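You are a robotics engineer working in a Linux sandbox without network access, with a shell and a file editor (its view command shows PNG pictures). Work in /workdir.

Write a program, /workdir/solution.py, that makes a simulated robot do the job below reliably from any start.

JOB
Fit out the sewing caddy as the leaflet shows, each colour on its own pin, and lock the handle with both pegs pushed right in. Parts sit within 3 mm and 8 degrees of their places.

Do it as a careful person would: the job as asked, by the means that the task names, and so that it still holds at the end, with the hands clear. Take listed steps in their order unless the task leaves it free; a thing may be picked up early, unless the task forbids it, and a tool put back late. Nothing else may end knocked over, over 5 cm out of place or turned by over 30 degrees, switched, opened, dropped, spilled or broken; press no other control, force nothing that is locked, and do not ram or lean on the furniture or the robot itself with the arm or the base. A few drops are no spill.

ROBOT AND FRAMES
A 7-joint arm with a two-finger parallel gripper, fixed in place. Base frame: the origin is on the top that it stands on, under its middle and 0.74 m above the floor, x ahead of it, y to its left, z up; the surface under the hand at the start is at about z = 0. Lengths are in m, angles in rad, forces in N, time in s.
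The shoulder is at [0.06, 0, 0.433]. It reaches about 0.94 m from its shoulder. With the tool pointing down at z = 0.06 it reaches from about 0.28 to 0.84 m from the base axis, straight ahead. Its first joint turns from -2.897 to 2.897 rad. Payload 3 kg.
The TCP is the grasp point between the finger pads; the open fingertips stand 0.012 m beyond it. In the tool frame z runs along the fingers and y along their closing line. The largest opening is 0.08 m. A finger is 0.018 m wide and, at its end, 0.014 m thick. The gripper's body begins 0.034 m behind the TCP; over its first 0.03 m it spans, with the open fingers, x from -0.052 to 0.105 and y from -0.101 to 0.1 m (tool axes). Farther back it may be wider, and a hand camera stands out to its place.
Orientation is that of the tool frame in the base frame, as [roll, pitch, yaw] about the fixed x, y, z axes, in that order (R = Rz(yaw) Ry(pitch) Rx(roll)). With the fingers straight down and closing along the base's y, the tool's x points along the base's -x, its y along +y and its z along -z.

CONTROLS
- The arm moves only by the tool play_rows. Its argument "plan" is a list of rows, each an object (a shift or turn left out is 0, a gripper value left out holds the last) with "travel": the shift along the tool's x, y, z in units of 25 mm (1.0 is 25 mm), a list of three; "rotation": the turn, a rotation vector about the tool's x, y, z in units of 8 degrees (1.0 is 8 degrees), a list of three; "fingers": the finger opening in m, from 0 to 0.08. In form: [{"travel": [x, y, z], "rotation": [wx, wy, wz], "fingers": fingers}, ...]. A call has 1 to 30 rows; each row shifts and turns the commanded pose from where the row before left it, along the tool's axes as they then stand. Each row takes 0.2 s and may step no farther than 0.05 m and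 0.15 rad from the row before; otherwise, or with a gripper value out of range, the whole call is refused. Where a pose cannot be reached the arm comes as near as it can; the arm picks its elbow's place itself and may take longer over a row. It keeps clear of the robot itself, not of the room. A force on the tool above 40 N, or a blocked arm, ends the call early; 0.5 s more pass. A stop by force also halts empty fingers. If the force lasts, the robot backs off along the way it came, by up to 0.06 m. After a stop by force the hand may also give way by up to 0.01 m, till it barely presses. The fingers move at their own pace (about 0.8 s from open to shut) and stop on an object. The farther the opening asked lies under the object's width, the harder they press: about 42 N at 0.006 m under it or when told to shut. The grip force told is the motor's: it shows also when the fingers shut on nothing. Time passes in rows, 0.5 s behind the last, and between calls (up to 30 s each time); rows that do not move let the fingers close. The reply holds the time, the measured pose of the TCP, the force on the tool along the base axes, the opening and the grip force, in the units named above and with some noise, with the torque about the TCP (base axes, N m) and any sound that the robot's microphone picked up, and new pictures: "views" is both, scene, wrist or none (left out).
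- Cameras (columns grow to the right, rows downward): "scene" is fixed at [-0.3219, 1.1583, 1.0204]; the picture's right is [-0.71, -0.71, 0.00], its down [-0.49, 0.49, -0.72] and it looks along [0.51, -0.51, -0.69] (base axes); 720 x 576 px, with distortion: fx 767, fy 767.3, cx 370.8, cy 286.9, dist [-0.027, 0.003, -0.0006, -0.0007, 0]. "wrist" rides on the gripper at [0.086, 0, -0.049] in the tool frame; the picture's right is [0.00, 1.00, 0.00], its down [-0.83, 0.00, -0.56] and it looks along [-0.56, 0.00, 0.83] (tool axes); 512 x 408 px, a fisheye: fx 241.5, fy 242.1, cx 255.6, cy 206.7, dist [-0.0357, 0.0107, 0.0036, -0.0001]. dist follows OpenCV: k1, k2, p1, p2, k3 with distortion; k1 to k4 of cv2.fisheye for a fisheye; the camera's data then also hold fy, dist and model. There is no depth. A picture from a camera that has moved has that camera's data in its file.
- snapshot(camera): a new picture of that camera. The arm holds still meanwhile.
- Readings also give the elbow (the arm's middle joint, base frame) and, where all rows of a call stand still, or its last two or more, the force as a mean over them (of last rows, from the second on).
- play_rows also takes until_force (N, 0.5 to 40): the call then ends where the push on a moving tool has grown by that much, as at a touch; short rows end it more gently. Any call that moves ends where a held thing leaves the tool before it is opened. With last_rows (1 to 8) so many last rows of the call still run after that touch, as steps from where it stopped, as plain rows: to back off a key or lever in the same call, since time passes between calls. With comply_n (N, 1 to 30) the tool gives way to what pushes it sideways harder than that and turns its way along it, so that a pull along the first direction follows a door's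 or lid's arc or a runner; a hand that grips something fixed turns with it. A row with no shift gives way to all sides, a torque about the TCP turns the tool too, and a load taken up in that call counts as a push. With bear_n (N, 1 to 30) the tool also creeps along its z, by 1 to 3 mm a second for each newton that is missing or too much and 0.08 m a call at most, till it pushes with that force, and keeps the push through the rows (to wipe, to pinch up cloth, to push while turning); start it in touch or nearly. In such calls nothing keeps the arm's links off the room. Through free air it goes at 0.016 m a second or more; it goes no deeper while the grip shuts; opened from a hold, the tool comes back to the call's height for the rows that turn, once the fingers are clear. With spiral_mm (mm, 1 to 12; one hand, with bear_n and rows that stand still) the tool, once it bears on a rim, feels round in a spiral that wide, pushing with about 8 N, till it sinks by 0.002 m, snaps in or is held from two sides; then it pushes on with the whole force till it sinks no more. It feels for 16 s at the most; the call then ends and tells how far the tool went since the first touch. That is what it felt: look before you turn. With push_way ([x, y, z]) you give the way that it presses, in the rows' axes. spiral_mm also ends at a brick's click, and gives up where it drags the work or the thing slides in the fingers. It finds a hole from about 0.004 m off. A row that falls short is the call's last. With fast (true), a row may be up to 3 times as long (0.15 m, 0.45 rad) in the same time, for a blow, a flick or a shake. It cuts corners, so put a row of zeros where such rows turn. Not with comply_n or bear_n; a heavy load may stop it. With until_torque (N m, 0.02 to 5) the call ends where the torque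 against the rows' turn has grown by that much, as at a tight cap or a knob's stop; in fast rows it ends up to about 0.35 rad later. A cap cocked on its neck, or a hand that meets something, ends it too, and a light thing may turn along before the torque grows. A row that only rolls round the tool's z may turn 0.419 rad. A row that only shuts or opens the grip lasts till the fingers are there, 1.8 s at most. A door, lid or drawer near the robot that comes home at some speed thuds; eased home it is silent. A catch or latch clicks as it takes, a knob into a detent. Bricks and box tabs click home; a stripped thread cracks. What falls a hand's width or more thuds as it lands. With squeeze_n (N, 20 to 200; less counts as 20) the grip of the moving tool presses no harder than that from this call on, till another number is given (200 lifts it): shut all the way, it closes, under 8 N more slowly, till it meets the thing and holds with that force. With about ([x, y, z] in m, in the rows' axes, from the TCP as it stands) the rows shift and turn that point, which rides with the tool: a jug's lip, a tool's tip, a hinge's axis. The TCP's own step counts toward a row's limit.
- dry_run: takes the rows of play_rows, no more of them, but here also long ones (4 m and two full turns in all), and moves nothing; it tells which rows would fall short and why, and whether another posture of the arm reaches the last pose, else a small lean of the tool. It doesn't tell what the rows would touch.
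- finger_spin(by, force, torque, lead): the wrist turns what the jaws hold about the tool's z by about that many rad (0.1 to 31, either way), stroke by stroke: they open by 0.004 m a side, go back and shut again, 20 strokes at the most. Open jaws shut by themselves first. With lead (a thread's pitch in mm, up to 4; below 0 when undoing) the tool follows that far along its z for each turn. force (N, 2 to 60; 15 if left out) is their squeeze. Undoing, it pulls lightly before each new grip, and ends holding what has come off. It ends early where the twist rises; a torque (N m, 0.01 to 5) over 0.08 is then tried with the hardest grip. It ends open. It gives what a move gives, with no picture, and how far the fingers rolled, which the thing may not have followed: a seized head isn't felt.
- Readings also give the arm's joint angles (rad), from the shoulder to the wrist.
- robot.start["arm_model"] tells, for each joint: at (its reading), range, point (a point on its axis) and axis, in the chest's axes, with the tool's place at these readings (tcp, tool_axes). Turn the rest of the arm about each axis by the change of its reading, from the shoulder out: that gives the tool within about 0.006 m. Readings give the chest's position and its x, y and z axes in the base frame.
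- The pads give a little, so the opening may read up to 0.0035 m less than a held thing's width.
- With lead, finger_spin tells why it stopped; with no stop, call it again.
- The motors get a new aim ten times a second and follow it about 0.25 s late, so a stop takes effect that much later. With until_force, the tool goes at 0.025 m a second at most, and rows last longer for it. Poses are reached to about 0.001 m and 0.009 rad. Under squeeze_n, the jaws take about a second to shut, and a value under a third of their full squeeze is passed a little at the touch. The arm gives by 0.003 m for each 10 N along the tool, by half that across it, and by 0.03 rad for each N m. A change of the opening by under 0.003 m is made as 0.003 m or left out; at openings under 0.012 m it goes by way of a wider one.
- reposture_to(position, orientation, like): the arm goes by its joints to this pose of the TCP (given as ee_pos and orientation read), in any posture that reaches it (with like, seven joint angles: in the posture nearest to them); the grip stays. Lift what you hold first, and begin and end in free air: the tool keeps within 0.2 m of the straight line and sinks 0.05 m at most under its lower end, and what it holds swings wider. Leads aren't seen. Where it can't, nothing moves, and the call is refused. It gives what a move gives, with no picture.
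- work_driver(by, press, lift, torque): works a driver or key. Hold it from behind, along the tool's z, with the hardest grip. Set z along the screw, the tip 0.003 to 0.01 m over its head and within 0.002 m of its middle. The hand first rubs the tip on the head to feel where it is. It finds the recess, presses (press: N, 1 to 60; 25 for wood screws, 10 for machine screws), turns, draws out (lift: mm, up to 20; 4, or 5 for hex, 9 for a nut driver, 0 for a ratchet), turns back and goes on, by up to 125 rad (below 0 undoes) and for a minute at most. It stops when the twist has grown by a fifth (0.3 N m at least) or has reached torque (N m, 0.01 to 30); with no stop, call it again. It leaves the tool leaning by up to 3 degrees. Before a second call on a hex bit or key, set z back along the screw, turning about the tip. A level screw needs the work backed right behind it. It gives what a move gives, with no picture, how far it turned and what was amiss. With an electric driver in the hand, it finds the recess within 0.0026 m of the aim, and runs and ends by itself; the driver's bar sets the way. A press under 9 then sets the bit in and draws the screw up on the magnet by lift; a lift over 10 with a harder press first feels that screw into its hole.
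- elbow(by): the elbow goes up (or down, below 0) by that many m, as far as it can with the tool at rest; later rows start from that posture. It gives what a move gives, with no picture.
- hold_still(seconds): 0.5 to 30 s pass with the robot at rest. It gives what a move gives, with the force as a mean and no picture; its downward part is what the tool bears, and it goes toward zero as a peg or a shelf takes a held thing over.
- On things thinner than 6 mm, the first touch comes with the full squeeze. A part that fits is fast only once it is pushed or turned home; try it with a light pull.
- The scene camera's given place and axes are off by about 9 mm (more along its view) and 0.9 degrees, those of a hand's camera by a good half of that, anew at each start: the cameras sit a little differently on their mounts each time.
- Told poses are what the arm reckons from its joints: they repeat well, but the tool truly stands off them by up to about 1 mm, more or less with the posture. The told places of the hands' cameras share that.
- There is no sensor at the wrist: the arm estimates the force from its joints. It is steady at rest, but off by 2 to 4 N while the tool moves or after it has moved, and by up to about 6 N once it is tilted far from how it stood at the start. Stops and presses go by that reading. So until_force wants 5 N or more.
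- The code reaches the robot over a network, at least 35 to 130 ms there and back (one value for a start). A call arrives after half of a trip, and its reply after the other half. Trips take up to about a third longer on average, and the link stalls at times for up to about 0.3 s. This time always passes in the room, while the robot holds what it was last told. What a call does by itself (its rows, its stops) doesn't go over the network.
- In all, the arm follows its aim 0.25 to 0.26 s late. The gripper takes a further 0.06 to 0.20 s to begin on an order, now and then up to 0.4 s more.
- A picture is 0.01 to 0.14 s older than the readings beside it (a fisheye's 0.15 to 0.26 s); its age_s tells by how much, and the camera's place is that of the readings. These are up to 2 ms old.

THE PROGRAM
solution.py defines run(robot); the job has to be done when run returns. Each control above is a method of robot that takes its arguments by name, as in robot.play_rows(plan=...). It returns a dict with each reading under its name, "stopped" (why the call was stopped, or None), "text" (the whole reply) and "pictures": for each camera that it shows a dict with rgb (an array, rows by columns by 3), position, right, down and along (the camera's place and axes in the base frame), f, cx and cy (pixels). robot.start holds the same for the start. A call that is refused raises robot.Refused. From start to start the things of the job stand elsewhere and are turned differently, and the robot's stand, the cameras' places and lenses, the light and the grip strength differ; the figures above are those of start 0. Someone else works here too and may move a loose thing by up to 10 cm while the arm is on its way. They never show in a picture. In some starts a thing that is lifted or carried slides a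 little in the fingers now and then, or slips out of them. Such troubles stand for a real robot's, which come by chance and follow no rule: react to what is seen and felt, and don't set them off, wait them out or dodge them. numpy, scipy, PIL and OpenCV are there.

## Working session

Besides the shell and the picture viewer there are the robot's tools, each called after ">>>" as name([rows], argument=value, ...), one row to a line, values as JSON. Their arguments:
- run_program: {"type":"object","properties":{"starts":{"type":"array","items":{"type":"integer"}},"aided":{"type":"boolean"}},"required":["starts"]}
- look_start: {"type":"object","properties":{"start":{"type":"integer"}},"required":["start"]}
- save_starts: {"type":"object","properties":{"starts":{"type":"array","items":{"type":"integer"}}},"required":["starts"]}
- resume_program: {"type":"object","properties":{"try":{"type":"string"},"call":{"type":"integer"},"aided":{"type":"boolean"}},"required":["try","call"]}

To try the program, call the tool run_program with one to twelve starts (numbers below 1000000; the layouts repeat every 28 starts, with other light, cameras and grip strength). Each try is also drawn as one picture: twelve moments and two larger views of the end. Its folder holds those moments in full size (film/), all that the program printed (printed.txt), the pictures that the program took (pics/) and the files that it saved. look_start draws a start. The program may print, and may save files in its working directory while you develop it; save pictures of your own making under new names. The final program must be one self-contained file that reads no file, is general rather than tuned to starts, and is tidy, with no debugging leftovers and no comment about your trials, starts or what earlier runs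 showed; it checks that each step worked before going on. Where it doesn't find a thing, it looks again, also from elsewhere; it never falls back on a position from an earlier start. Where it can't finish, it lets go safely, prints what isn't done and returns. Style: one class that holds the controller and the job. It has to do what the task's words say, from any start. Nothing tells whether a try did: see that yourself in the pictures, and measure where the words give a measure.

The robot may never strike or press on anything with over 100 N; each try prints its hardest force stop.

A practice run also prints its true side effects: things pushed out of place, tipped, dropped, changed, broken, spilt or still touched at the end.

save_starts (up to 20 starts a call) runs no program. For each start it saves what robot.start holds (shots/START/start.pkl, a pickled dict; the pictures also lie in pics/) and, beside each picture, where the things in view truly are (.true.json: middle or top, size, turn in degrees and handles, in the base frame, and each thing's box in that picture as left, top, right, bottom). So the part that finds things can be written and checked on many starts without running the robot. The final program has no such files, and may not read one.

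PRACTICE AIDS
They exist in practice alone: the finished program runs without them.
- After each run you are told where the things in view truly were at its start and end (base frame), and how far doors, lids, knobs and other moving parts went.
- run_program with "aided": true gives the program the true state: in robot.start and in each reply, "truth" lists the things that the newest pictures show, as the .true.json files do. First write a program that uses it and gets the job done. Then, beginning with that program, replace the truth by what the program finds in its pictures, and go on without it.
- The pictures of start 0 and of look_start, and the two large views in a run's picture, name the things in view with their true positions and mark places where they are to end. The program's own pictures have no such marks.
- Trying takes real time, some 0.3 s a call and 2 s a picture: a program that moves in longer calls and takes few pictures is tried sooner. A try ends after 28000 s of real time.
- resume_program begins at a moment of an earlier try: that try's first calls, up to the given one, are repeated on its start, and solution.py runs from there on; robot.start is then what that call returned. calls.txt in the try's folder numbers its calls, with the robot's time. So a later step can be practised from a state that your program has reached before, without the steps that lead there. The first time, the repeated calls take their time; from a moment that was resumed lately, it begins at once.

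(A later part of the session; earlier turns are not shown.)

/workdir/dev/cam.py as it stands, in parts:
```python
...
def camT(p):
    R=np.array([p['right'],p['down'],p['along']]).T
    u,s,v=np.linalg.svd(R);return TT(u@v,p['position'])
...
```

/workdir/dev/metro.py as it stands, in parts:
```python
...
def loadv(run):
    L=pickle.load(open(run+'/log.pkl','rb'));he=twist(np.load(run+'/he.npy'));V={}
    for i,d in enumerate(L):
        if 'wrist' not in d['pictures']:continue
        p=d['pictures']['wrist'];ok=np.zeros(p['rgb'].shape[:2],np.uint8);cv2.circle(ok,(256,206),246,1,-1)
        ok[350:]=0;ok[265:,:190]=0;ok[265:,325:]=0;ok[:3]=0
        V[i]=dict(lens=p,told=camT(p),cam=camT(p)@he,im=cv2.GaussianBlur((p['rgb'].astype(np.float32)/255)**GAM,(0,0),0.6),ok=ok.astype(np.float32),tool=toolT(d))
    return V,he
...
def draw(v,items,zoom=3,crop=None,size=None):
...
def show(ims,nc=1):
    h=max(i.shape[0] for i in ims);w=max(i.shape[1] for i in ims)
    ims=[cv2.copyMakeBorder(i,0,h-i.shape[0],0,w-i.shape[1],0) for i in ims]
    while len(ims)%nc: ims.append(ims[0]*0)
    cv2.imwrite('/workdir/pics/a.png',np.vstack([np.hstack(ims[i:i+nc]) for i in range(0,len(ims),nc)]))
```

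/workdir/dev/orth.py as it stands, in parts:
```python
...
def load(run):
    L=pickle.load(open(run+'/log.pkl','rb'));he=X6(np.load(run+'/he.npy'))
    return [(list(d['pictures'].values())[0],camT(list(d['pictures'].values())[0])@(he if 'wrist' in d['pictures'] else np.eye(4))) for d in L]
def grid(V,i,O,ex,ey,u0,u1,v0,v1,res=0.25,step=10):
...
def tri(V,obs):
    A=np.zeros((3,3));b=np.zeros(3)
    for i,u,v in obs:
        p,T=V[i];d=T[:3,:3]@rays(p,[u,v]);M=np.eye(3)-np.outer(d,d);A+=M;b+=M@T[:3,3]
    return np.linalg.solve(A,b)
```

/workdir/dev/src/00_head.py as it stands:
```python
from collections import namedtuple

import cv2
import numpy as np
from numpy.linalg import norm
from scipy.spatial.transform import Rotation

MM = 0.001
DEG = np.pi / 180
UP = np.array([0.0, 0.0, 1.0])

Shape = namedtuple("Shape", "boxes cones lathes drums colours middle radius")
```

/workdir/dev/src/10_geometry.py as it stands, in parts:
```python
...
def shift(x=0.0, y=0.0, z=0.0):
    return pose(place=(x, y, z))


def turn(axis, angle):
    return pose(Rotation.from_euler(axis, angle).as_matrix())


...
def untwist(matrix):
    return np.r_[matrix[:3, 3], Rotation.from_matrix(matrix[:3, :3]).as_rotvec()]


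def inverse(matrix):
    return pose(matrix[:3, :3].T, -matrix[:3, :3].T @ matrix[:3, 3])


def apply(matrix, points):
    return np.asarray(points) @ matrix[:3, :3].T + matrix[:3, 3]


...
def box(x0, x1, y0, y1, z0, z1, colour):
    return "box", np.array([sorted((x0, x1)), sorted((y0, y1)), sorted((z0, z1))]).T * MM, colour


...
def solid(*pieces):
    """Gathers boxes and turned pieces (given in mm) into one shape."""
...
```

View /workdir/pics/a.png

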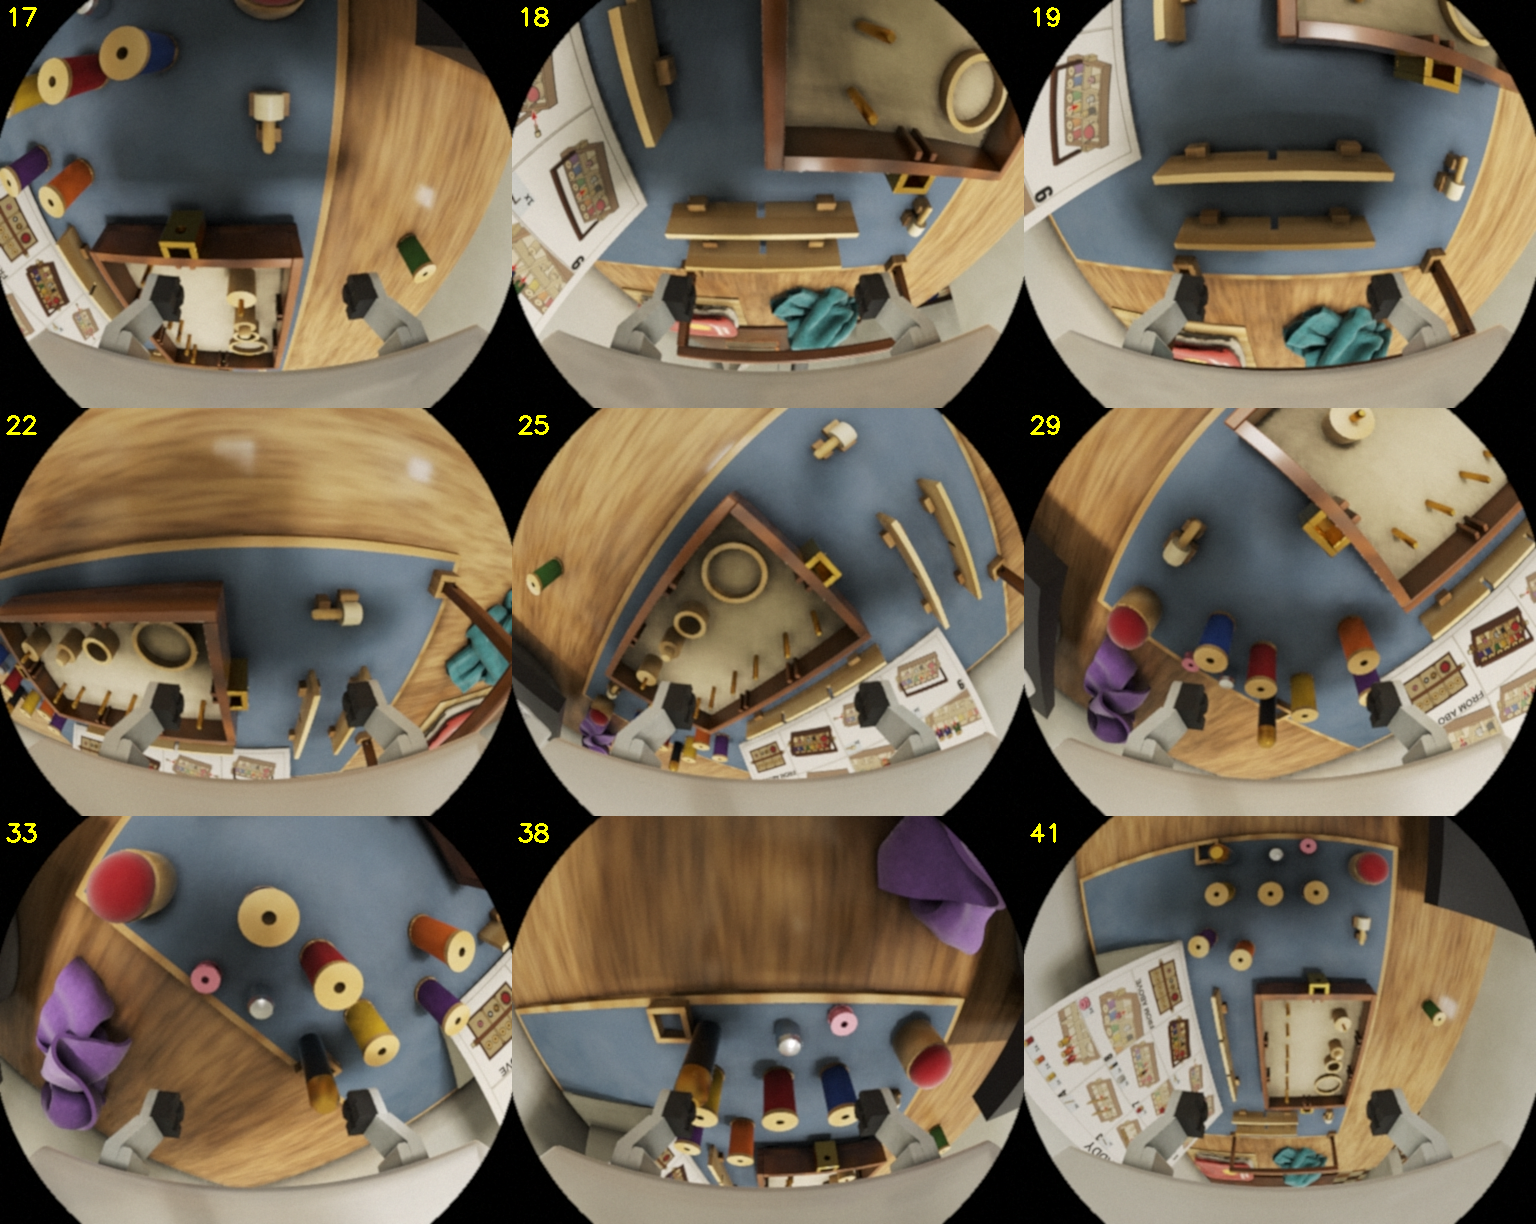

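```bash
cd /workdir/dev; cat > m_mat.py <<'E'
from metro import *
import orth
from types import SimpleNamespace as NS
V,he=loadv('/workdir/runs/007_start13')
he=pickle.load(open('/workdir/dev/caddy_fit.pkl','rb'))[2]
for v in V.values(): v['told']=shift(z=0.0025)@v['told'];v['cam']=v['told']@he
W={i:(v['lens'],v['told']@he) for i,v in V.items()}
for nm,obs in dict(matA=[(38,962-512,998-816),(33,78,893-816),(41,1398-1024,848-816)],matB=[(41,1082-1024,880-816),(38,516-512,1012-816)],matC=[(22,458,556-408),(19,1447-1024,252)],
  leaf0=[(18,647-512,205),(19,1141-1024,159),(25,938-512,629-408)],leaf1=[(41,1181-1024,942-816),(29,1417-1024,647-408)],plate=[(17,416,44),(41,1427-1024,900-816)]).items():
    print(nm,orth.tri(W,obs)*1e3)
def mat(p):
    p=NS(**p);return solid(box(-p.l,p.l,-p.w,p.w,p.h-2,p.h,'a'),box(-p.l+p.b,p.l-p.b,-p.w+p.b,p.w-p.b,p.h-1,p.h+0.3,'a'))
ids=[3,17,19,22,25,29,33,38,41,42,30,31,32,34,35,36,37,39,40,20,21,23,24]
par=dict(l=368,w=210,b=5,h=8.7);M=shift(.378,.5,0)@turn('z',-89.2*DEG)
show([draw(V[i],[(mat(par),M)],1.5) for i in (3,41,42,22)],2)
E
OMP_NUM_THREADS=1 python m_mat.py
```

```text
matA [161.203 139.132   4.755]
matB [672.666 147.437  11.403]
matC [152.572 838.163  13.191]
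leaf0 [475.238 709.862  18.738]
leaf1 [517.867 331.272 -36.628]
plate [128.071 211.46   46.676]
```

View /workdir/pics/a.png

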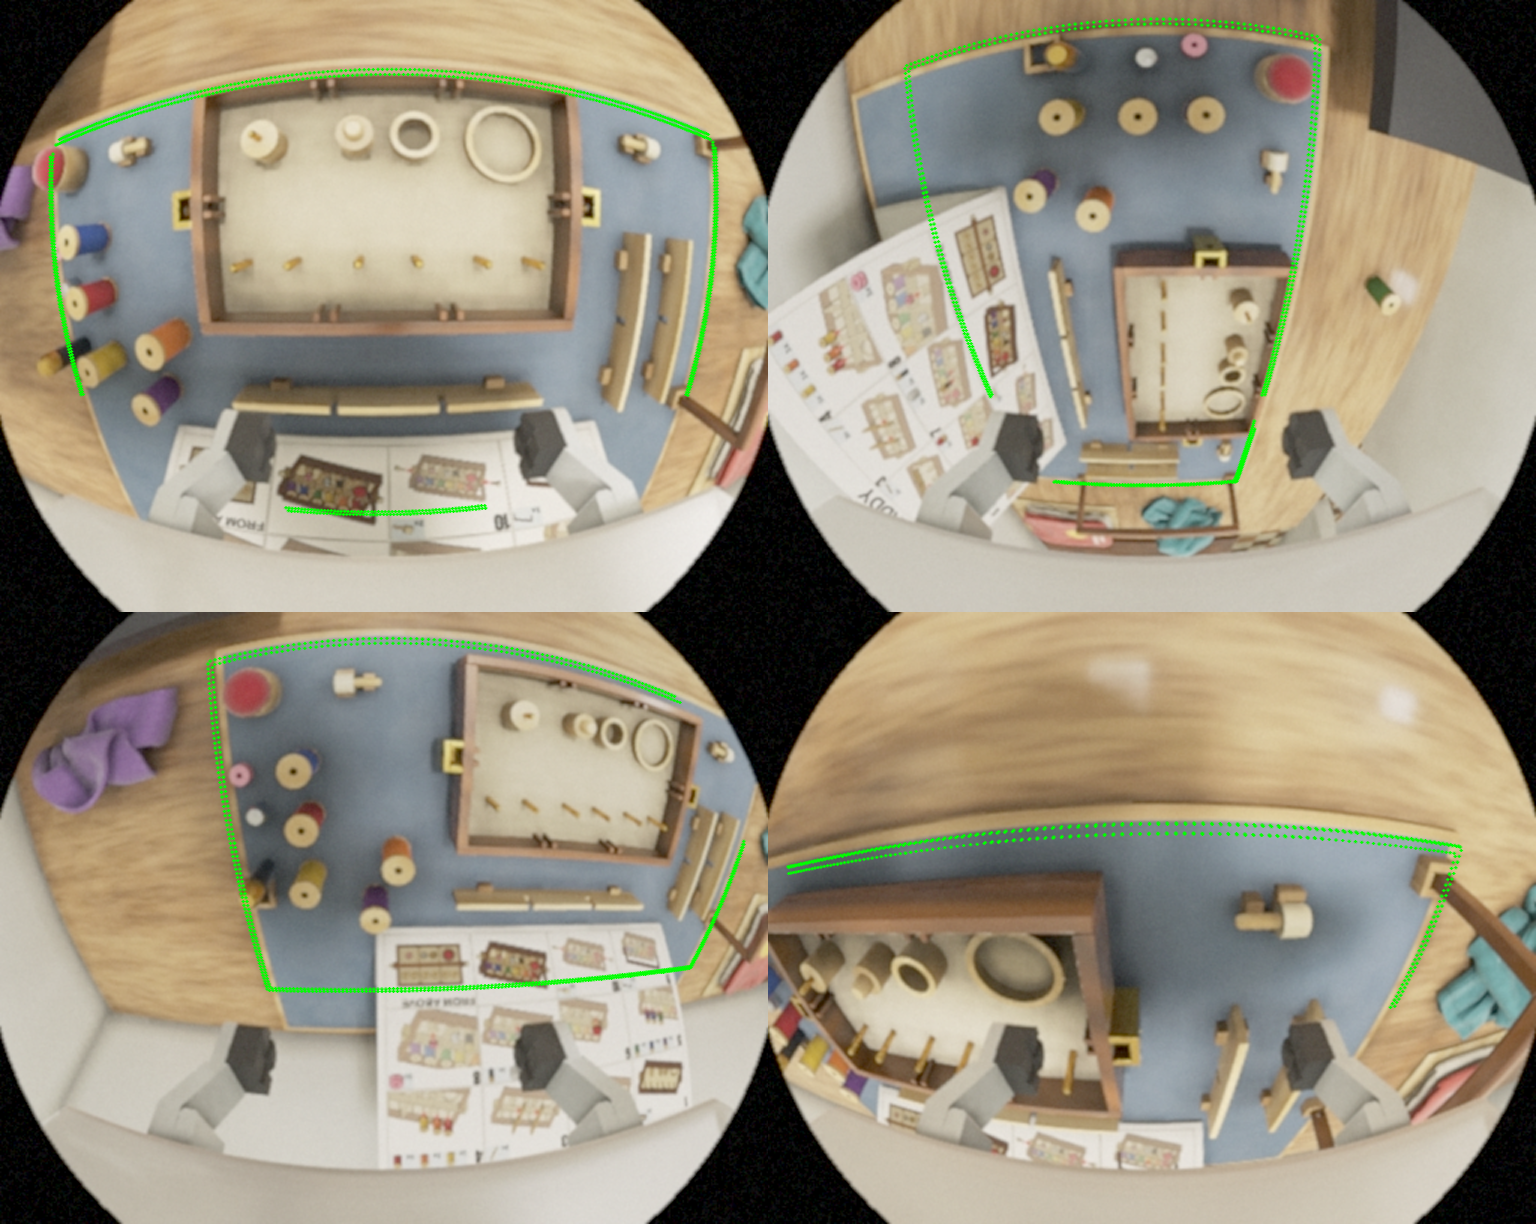

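```bash
cd /workdir/dev; cat >> m_mat.py <<'E'
par=dict(l=360,w=260,b=6,h=8.7);M=shift(.414,.502,0)@turn('z',-89.2*DEG)
def leaf(p):
    p=NS(**p);return solid(box(-p.l,p.l,0,1,0,p.h,'a'))
lp=dict(l=210,h=297);Lf=shift(.478,.5,0.015)@turn('z',-89.2*DEG)@turn('x',-28*DEG)
lp,Lf,_,_=fit(V,ids,leaf,lp,list(lp),Lf,he,False,False,Rs=(12,10,8,6,4,3,2),pose_sig=(1e-2,)*3+(0.1,)*3,psig=10)
par,M,_,_=fit(V,ids,mat,par,list(par),M,he,False,False,Rs=(8,6,4,3,2),pose_sig=(1e-2,1e-2,1e-5,1e-5,1e-5,0.03),others=[(leaf(lp),Lf)],psig=5)
print('leaf in mat',untwist(inverse(M)@Lf)*[1e3,1e3,1e3,57.3,57.3,57.3])
for nm,p in dict(long=(.4325,.501,0),cross=(.3705,.715,0),handle=(.3235,.838,0),caddy=(0.2773,0.4991,0)).items():print(nm,apply(inverse(M),p)*1e3)
pickle.dump((M,Lf),open('mat_fit.pkl','wb'))
ex,ey=M[:3,0],M[:3,1];O=M[:3,3]+0.017*UP
show([draw(V[i],[(mat(par),M),(leaf(lp),Lf)],1.2) for i in (41,42)]+[orth.grid(W,17,O,ex,ey,170,280,-250,-160,0.2),orth.grid(W,22,O,ex,ey,-280,-170,-250,-160,0.2),orth.grid(W,38,O,ex,ey,290,380,-30,60,0.2),orth.grid(W,22,O,ex,ey,-380,-290,-280,-190,0.2)],3)
E
OMP_NUM_THREADS=1 python m_mat.py
```

```text
matA [161.203 139.132   4.755]
matB [672.666 147.437  11.403]
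matC [152.572 838.163  13.191]
leaf0 [475.238 709.862  18.738]
leaf1 [517.867 331.272 -36.628]
plate [128.071 211.46   46.676]
med res 0.307 pose [479.487 501.542  14.968] [-30.782   0.072 -89.272] he [-4.224 -1.615 -8.655 -0.208  0.274  0.118]
l=210.11(0.06) h=297.12(10.00)
med res 0.608 pose [416.895 501.007  -0.   ] [  0.     -0.    -89.355] he [-4.224 -1.615 -8.655 -0.208  0.274  0.118]
l=359.63(0.03) w=262.05(0.08) b=7.21(0.03) h=8.71(0.03)
leaf in mat [  0.17   62.595  14.968 -30.785   0.048   0.1  ]
long [ 0.183 15.604 -0.   ]
cross [-214.502  -43.981    0.   ]
handle [-338.024  -89.593    0.   ]
caddy [   0.334 -139.607    0.   ]
```

View /workdir/pics/a.png

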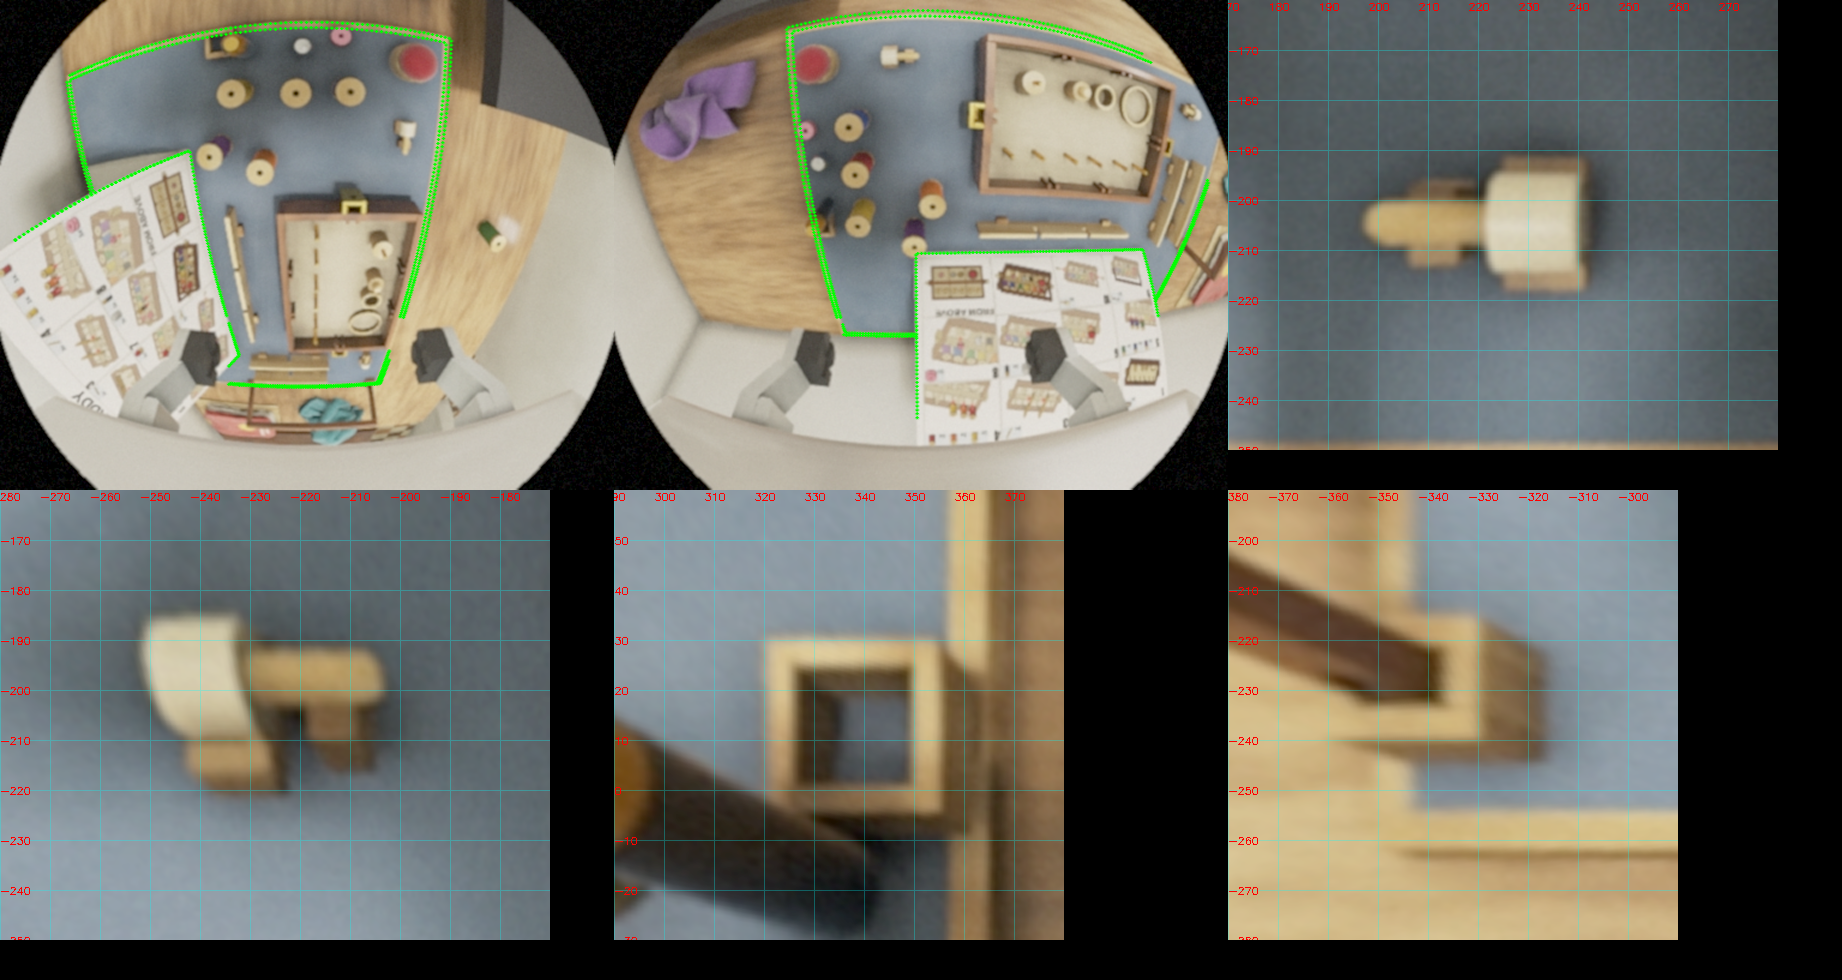

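```bash
cd /workdir/dev
cat > m_plate.py <<'E'
from metro import *
import orth
from types import SimpleNamespace as NS
V,he=loadv('/workdir/runs/007_start13')
he=pickle.load(open('/workdir/dev/caddy_fit.pkl','rb'))[2]
for v in V.values(): v['told']=shift(z=0.0025)@v['told'];v['cam']=v['told']@he
def plate(p):
    p=NS(**p);return solid(box(-300,p.x,-p.y,p.y,p.a,p.b,'a'))
par=dict(x=130,y=210,a=45,b=100);ids=[17,25,29,30,31,36,37,38,39,41]
ims=[draw(V[i],[(plate(par),shift())],1) for i in ids]
for s in (0,1):
    p=pickle.load(open(f'/workdir/shots/{s}/start.pkl','rb'))['pictures']['scene']
    v=dict(lens=p,cam=camT(p),ok=np.ones((576,720),np.float32))
    ims.append(cv2.resize(draw(v,[(plate(par),shift())],1),(512,408)))
show(ims,4)
E
OMP_NUM_THREADS=1 python m_plate.py
```

```text
(no output)
```

View /workdir/pics/a.png

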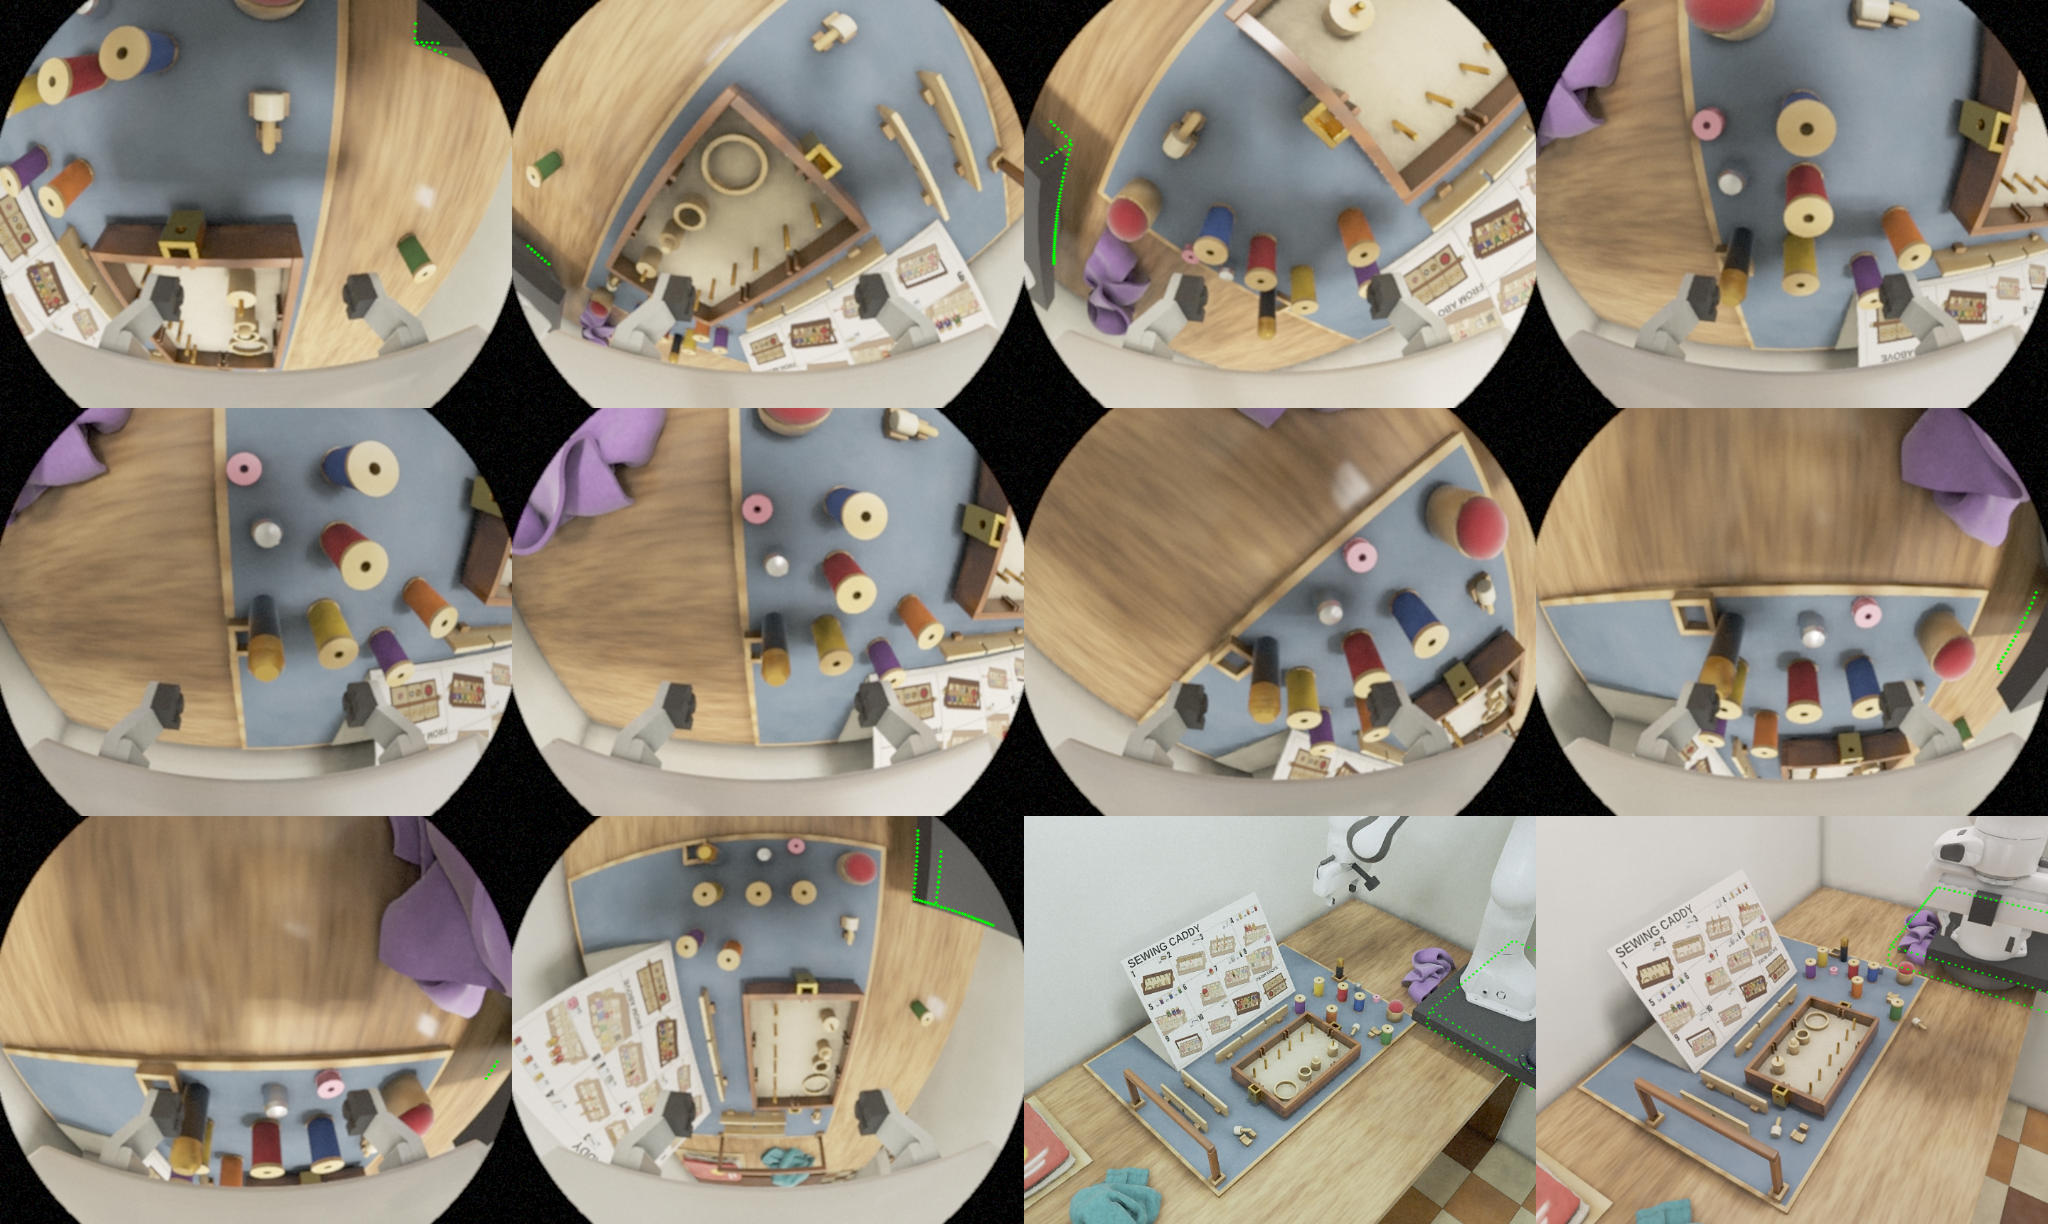

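```bash
cd /workdir/dev; cat >> m_plate.py <<'E'
for v in V.values():
    ok=np.zeros((408,512),np.uint8);cv2.circle(ok,(256,206),250,1,-1);ok[310:]=0;v['ok']=ok.astype(np.float32)
W={i:(v['lens'],v['told']@he) for i,v in V.items()}
print(orth.tri(W,[(38,1998-1536,690-408),(41,913-512,902-816),(29,1072-1024,143)]))
par=dict(x=150,y=200,a=70,b=100)
par,_,_,_=fit(V,ids,plate,par,list(par),shift(),he,False,False,Rs=(16,12,10,8,6,4,3,2),pose_sig=(1e-6,)*6,psig=15)
ims=[draw(V[i],[(plate(par),shift())],1) for i in (17,25,29,38,39,41)]
for s in (0,1):
    p=pickle.load(open(f'/workdir/shots/{s}/start.pkl','rb'))['pictures']['scene']
    v=dict(lens=p,cam=camT(p),ok=np.ones((576,720),np.float32))
    ims.append(cv2.resize(draw(v,[(plate(par),shift())],1),(512,408)))
show(ims,4)
E
OMP_NUM_THREADS=1 python m_plate.py
```

```text
[0.14  0.22  0.064]
med res 0.275 pose [-0.  0.  0.] [0. 0. 0.] he [-4.224 -1.615 -8.655 -0.208  0.274  0.118]
x=146.48(0.13) y=216.14(0.09) a=68.25(0.15) b=101.86(0.16)
```

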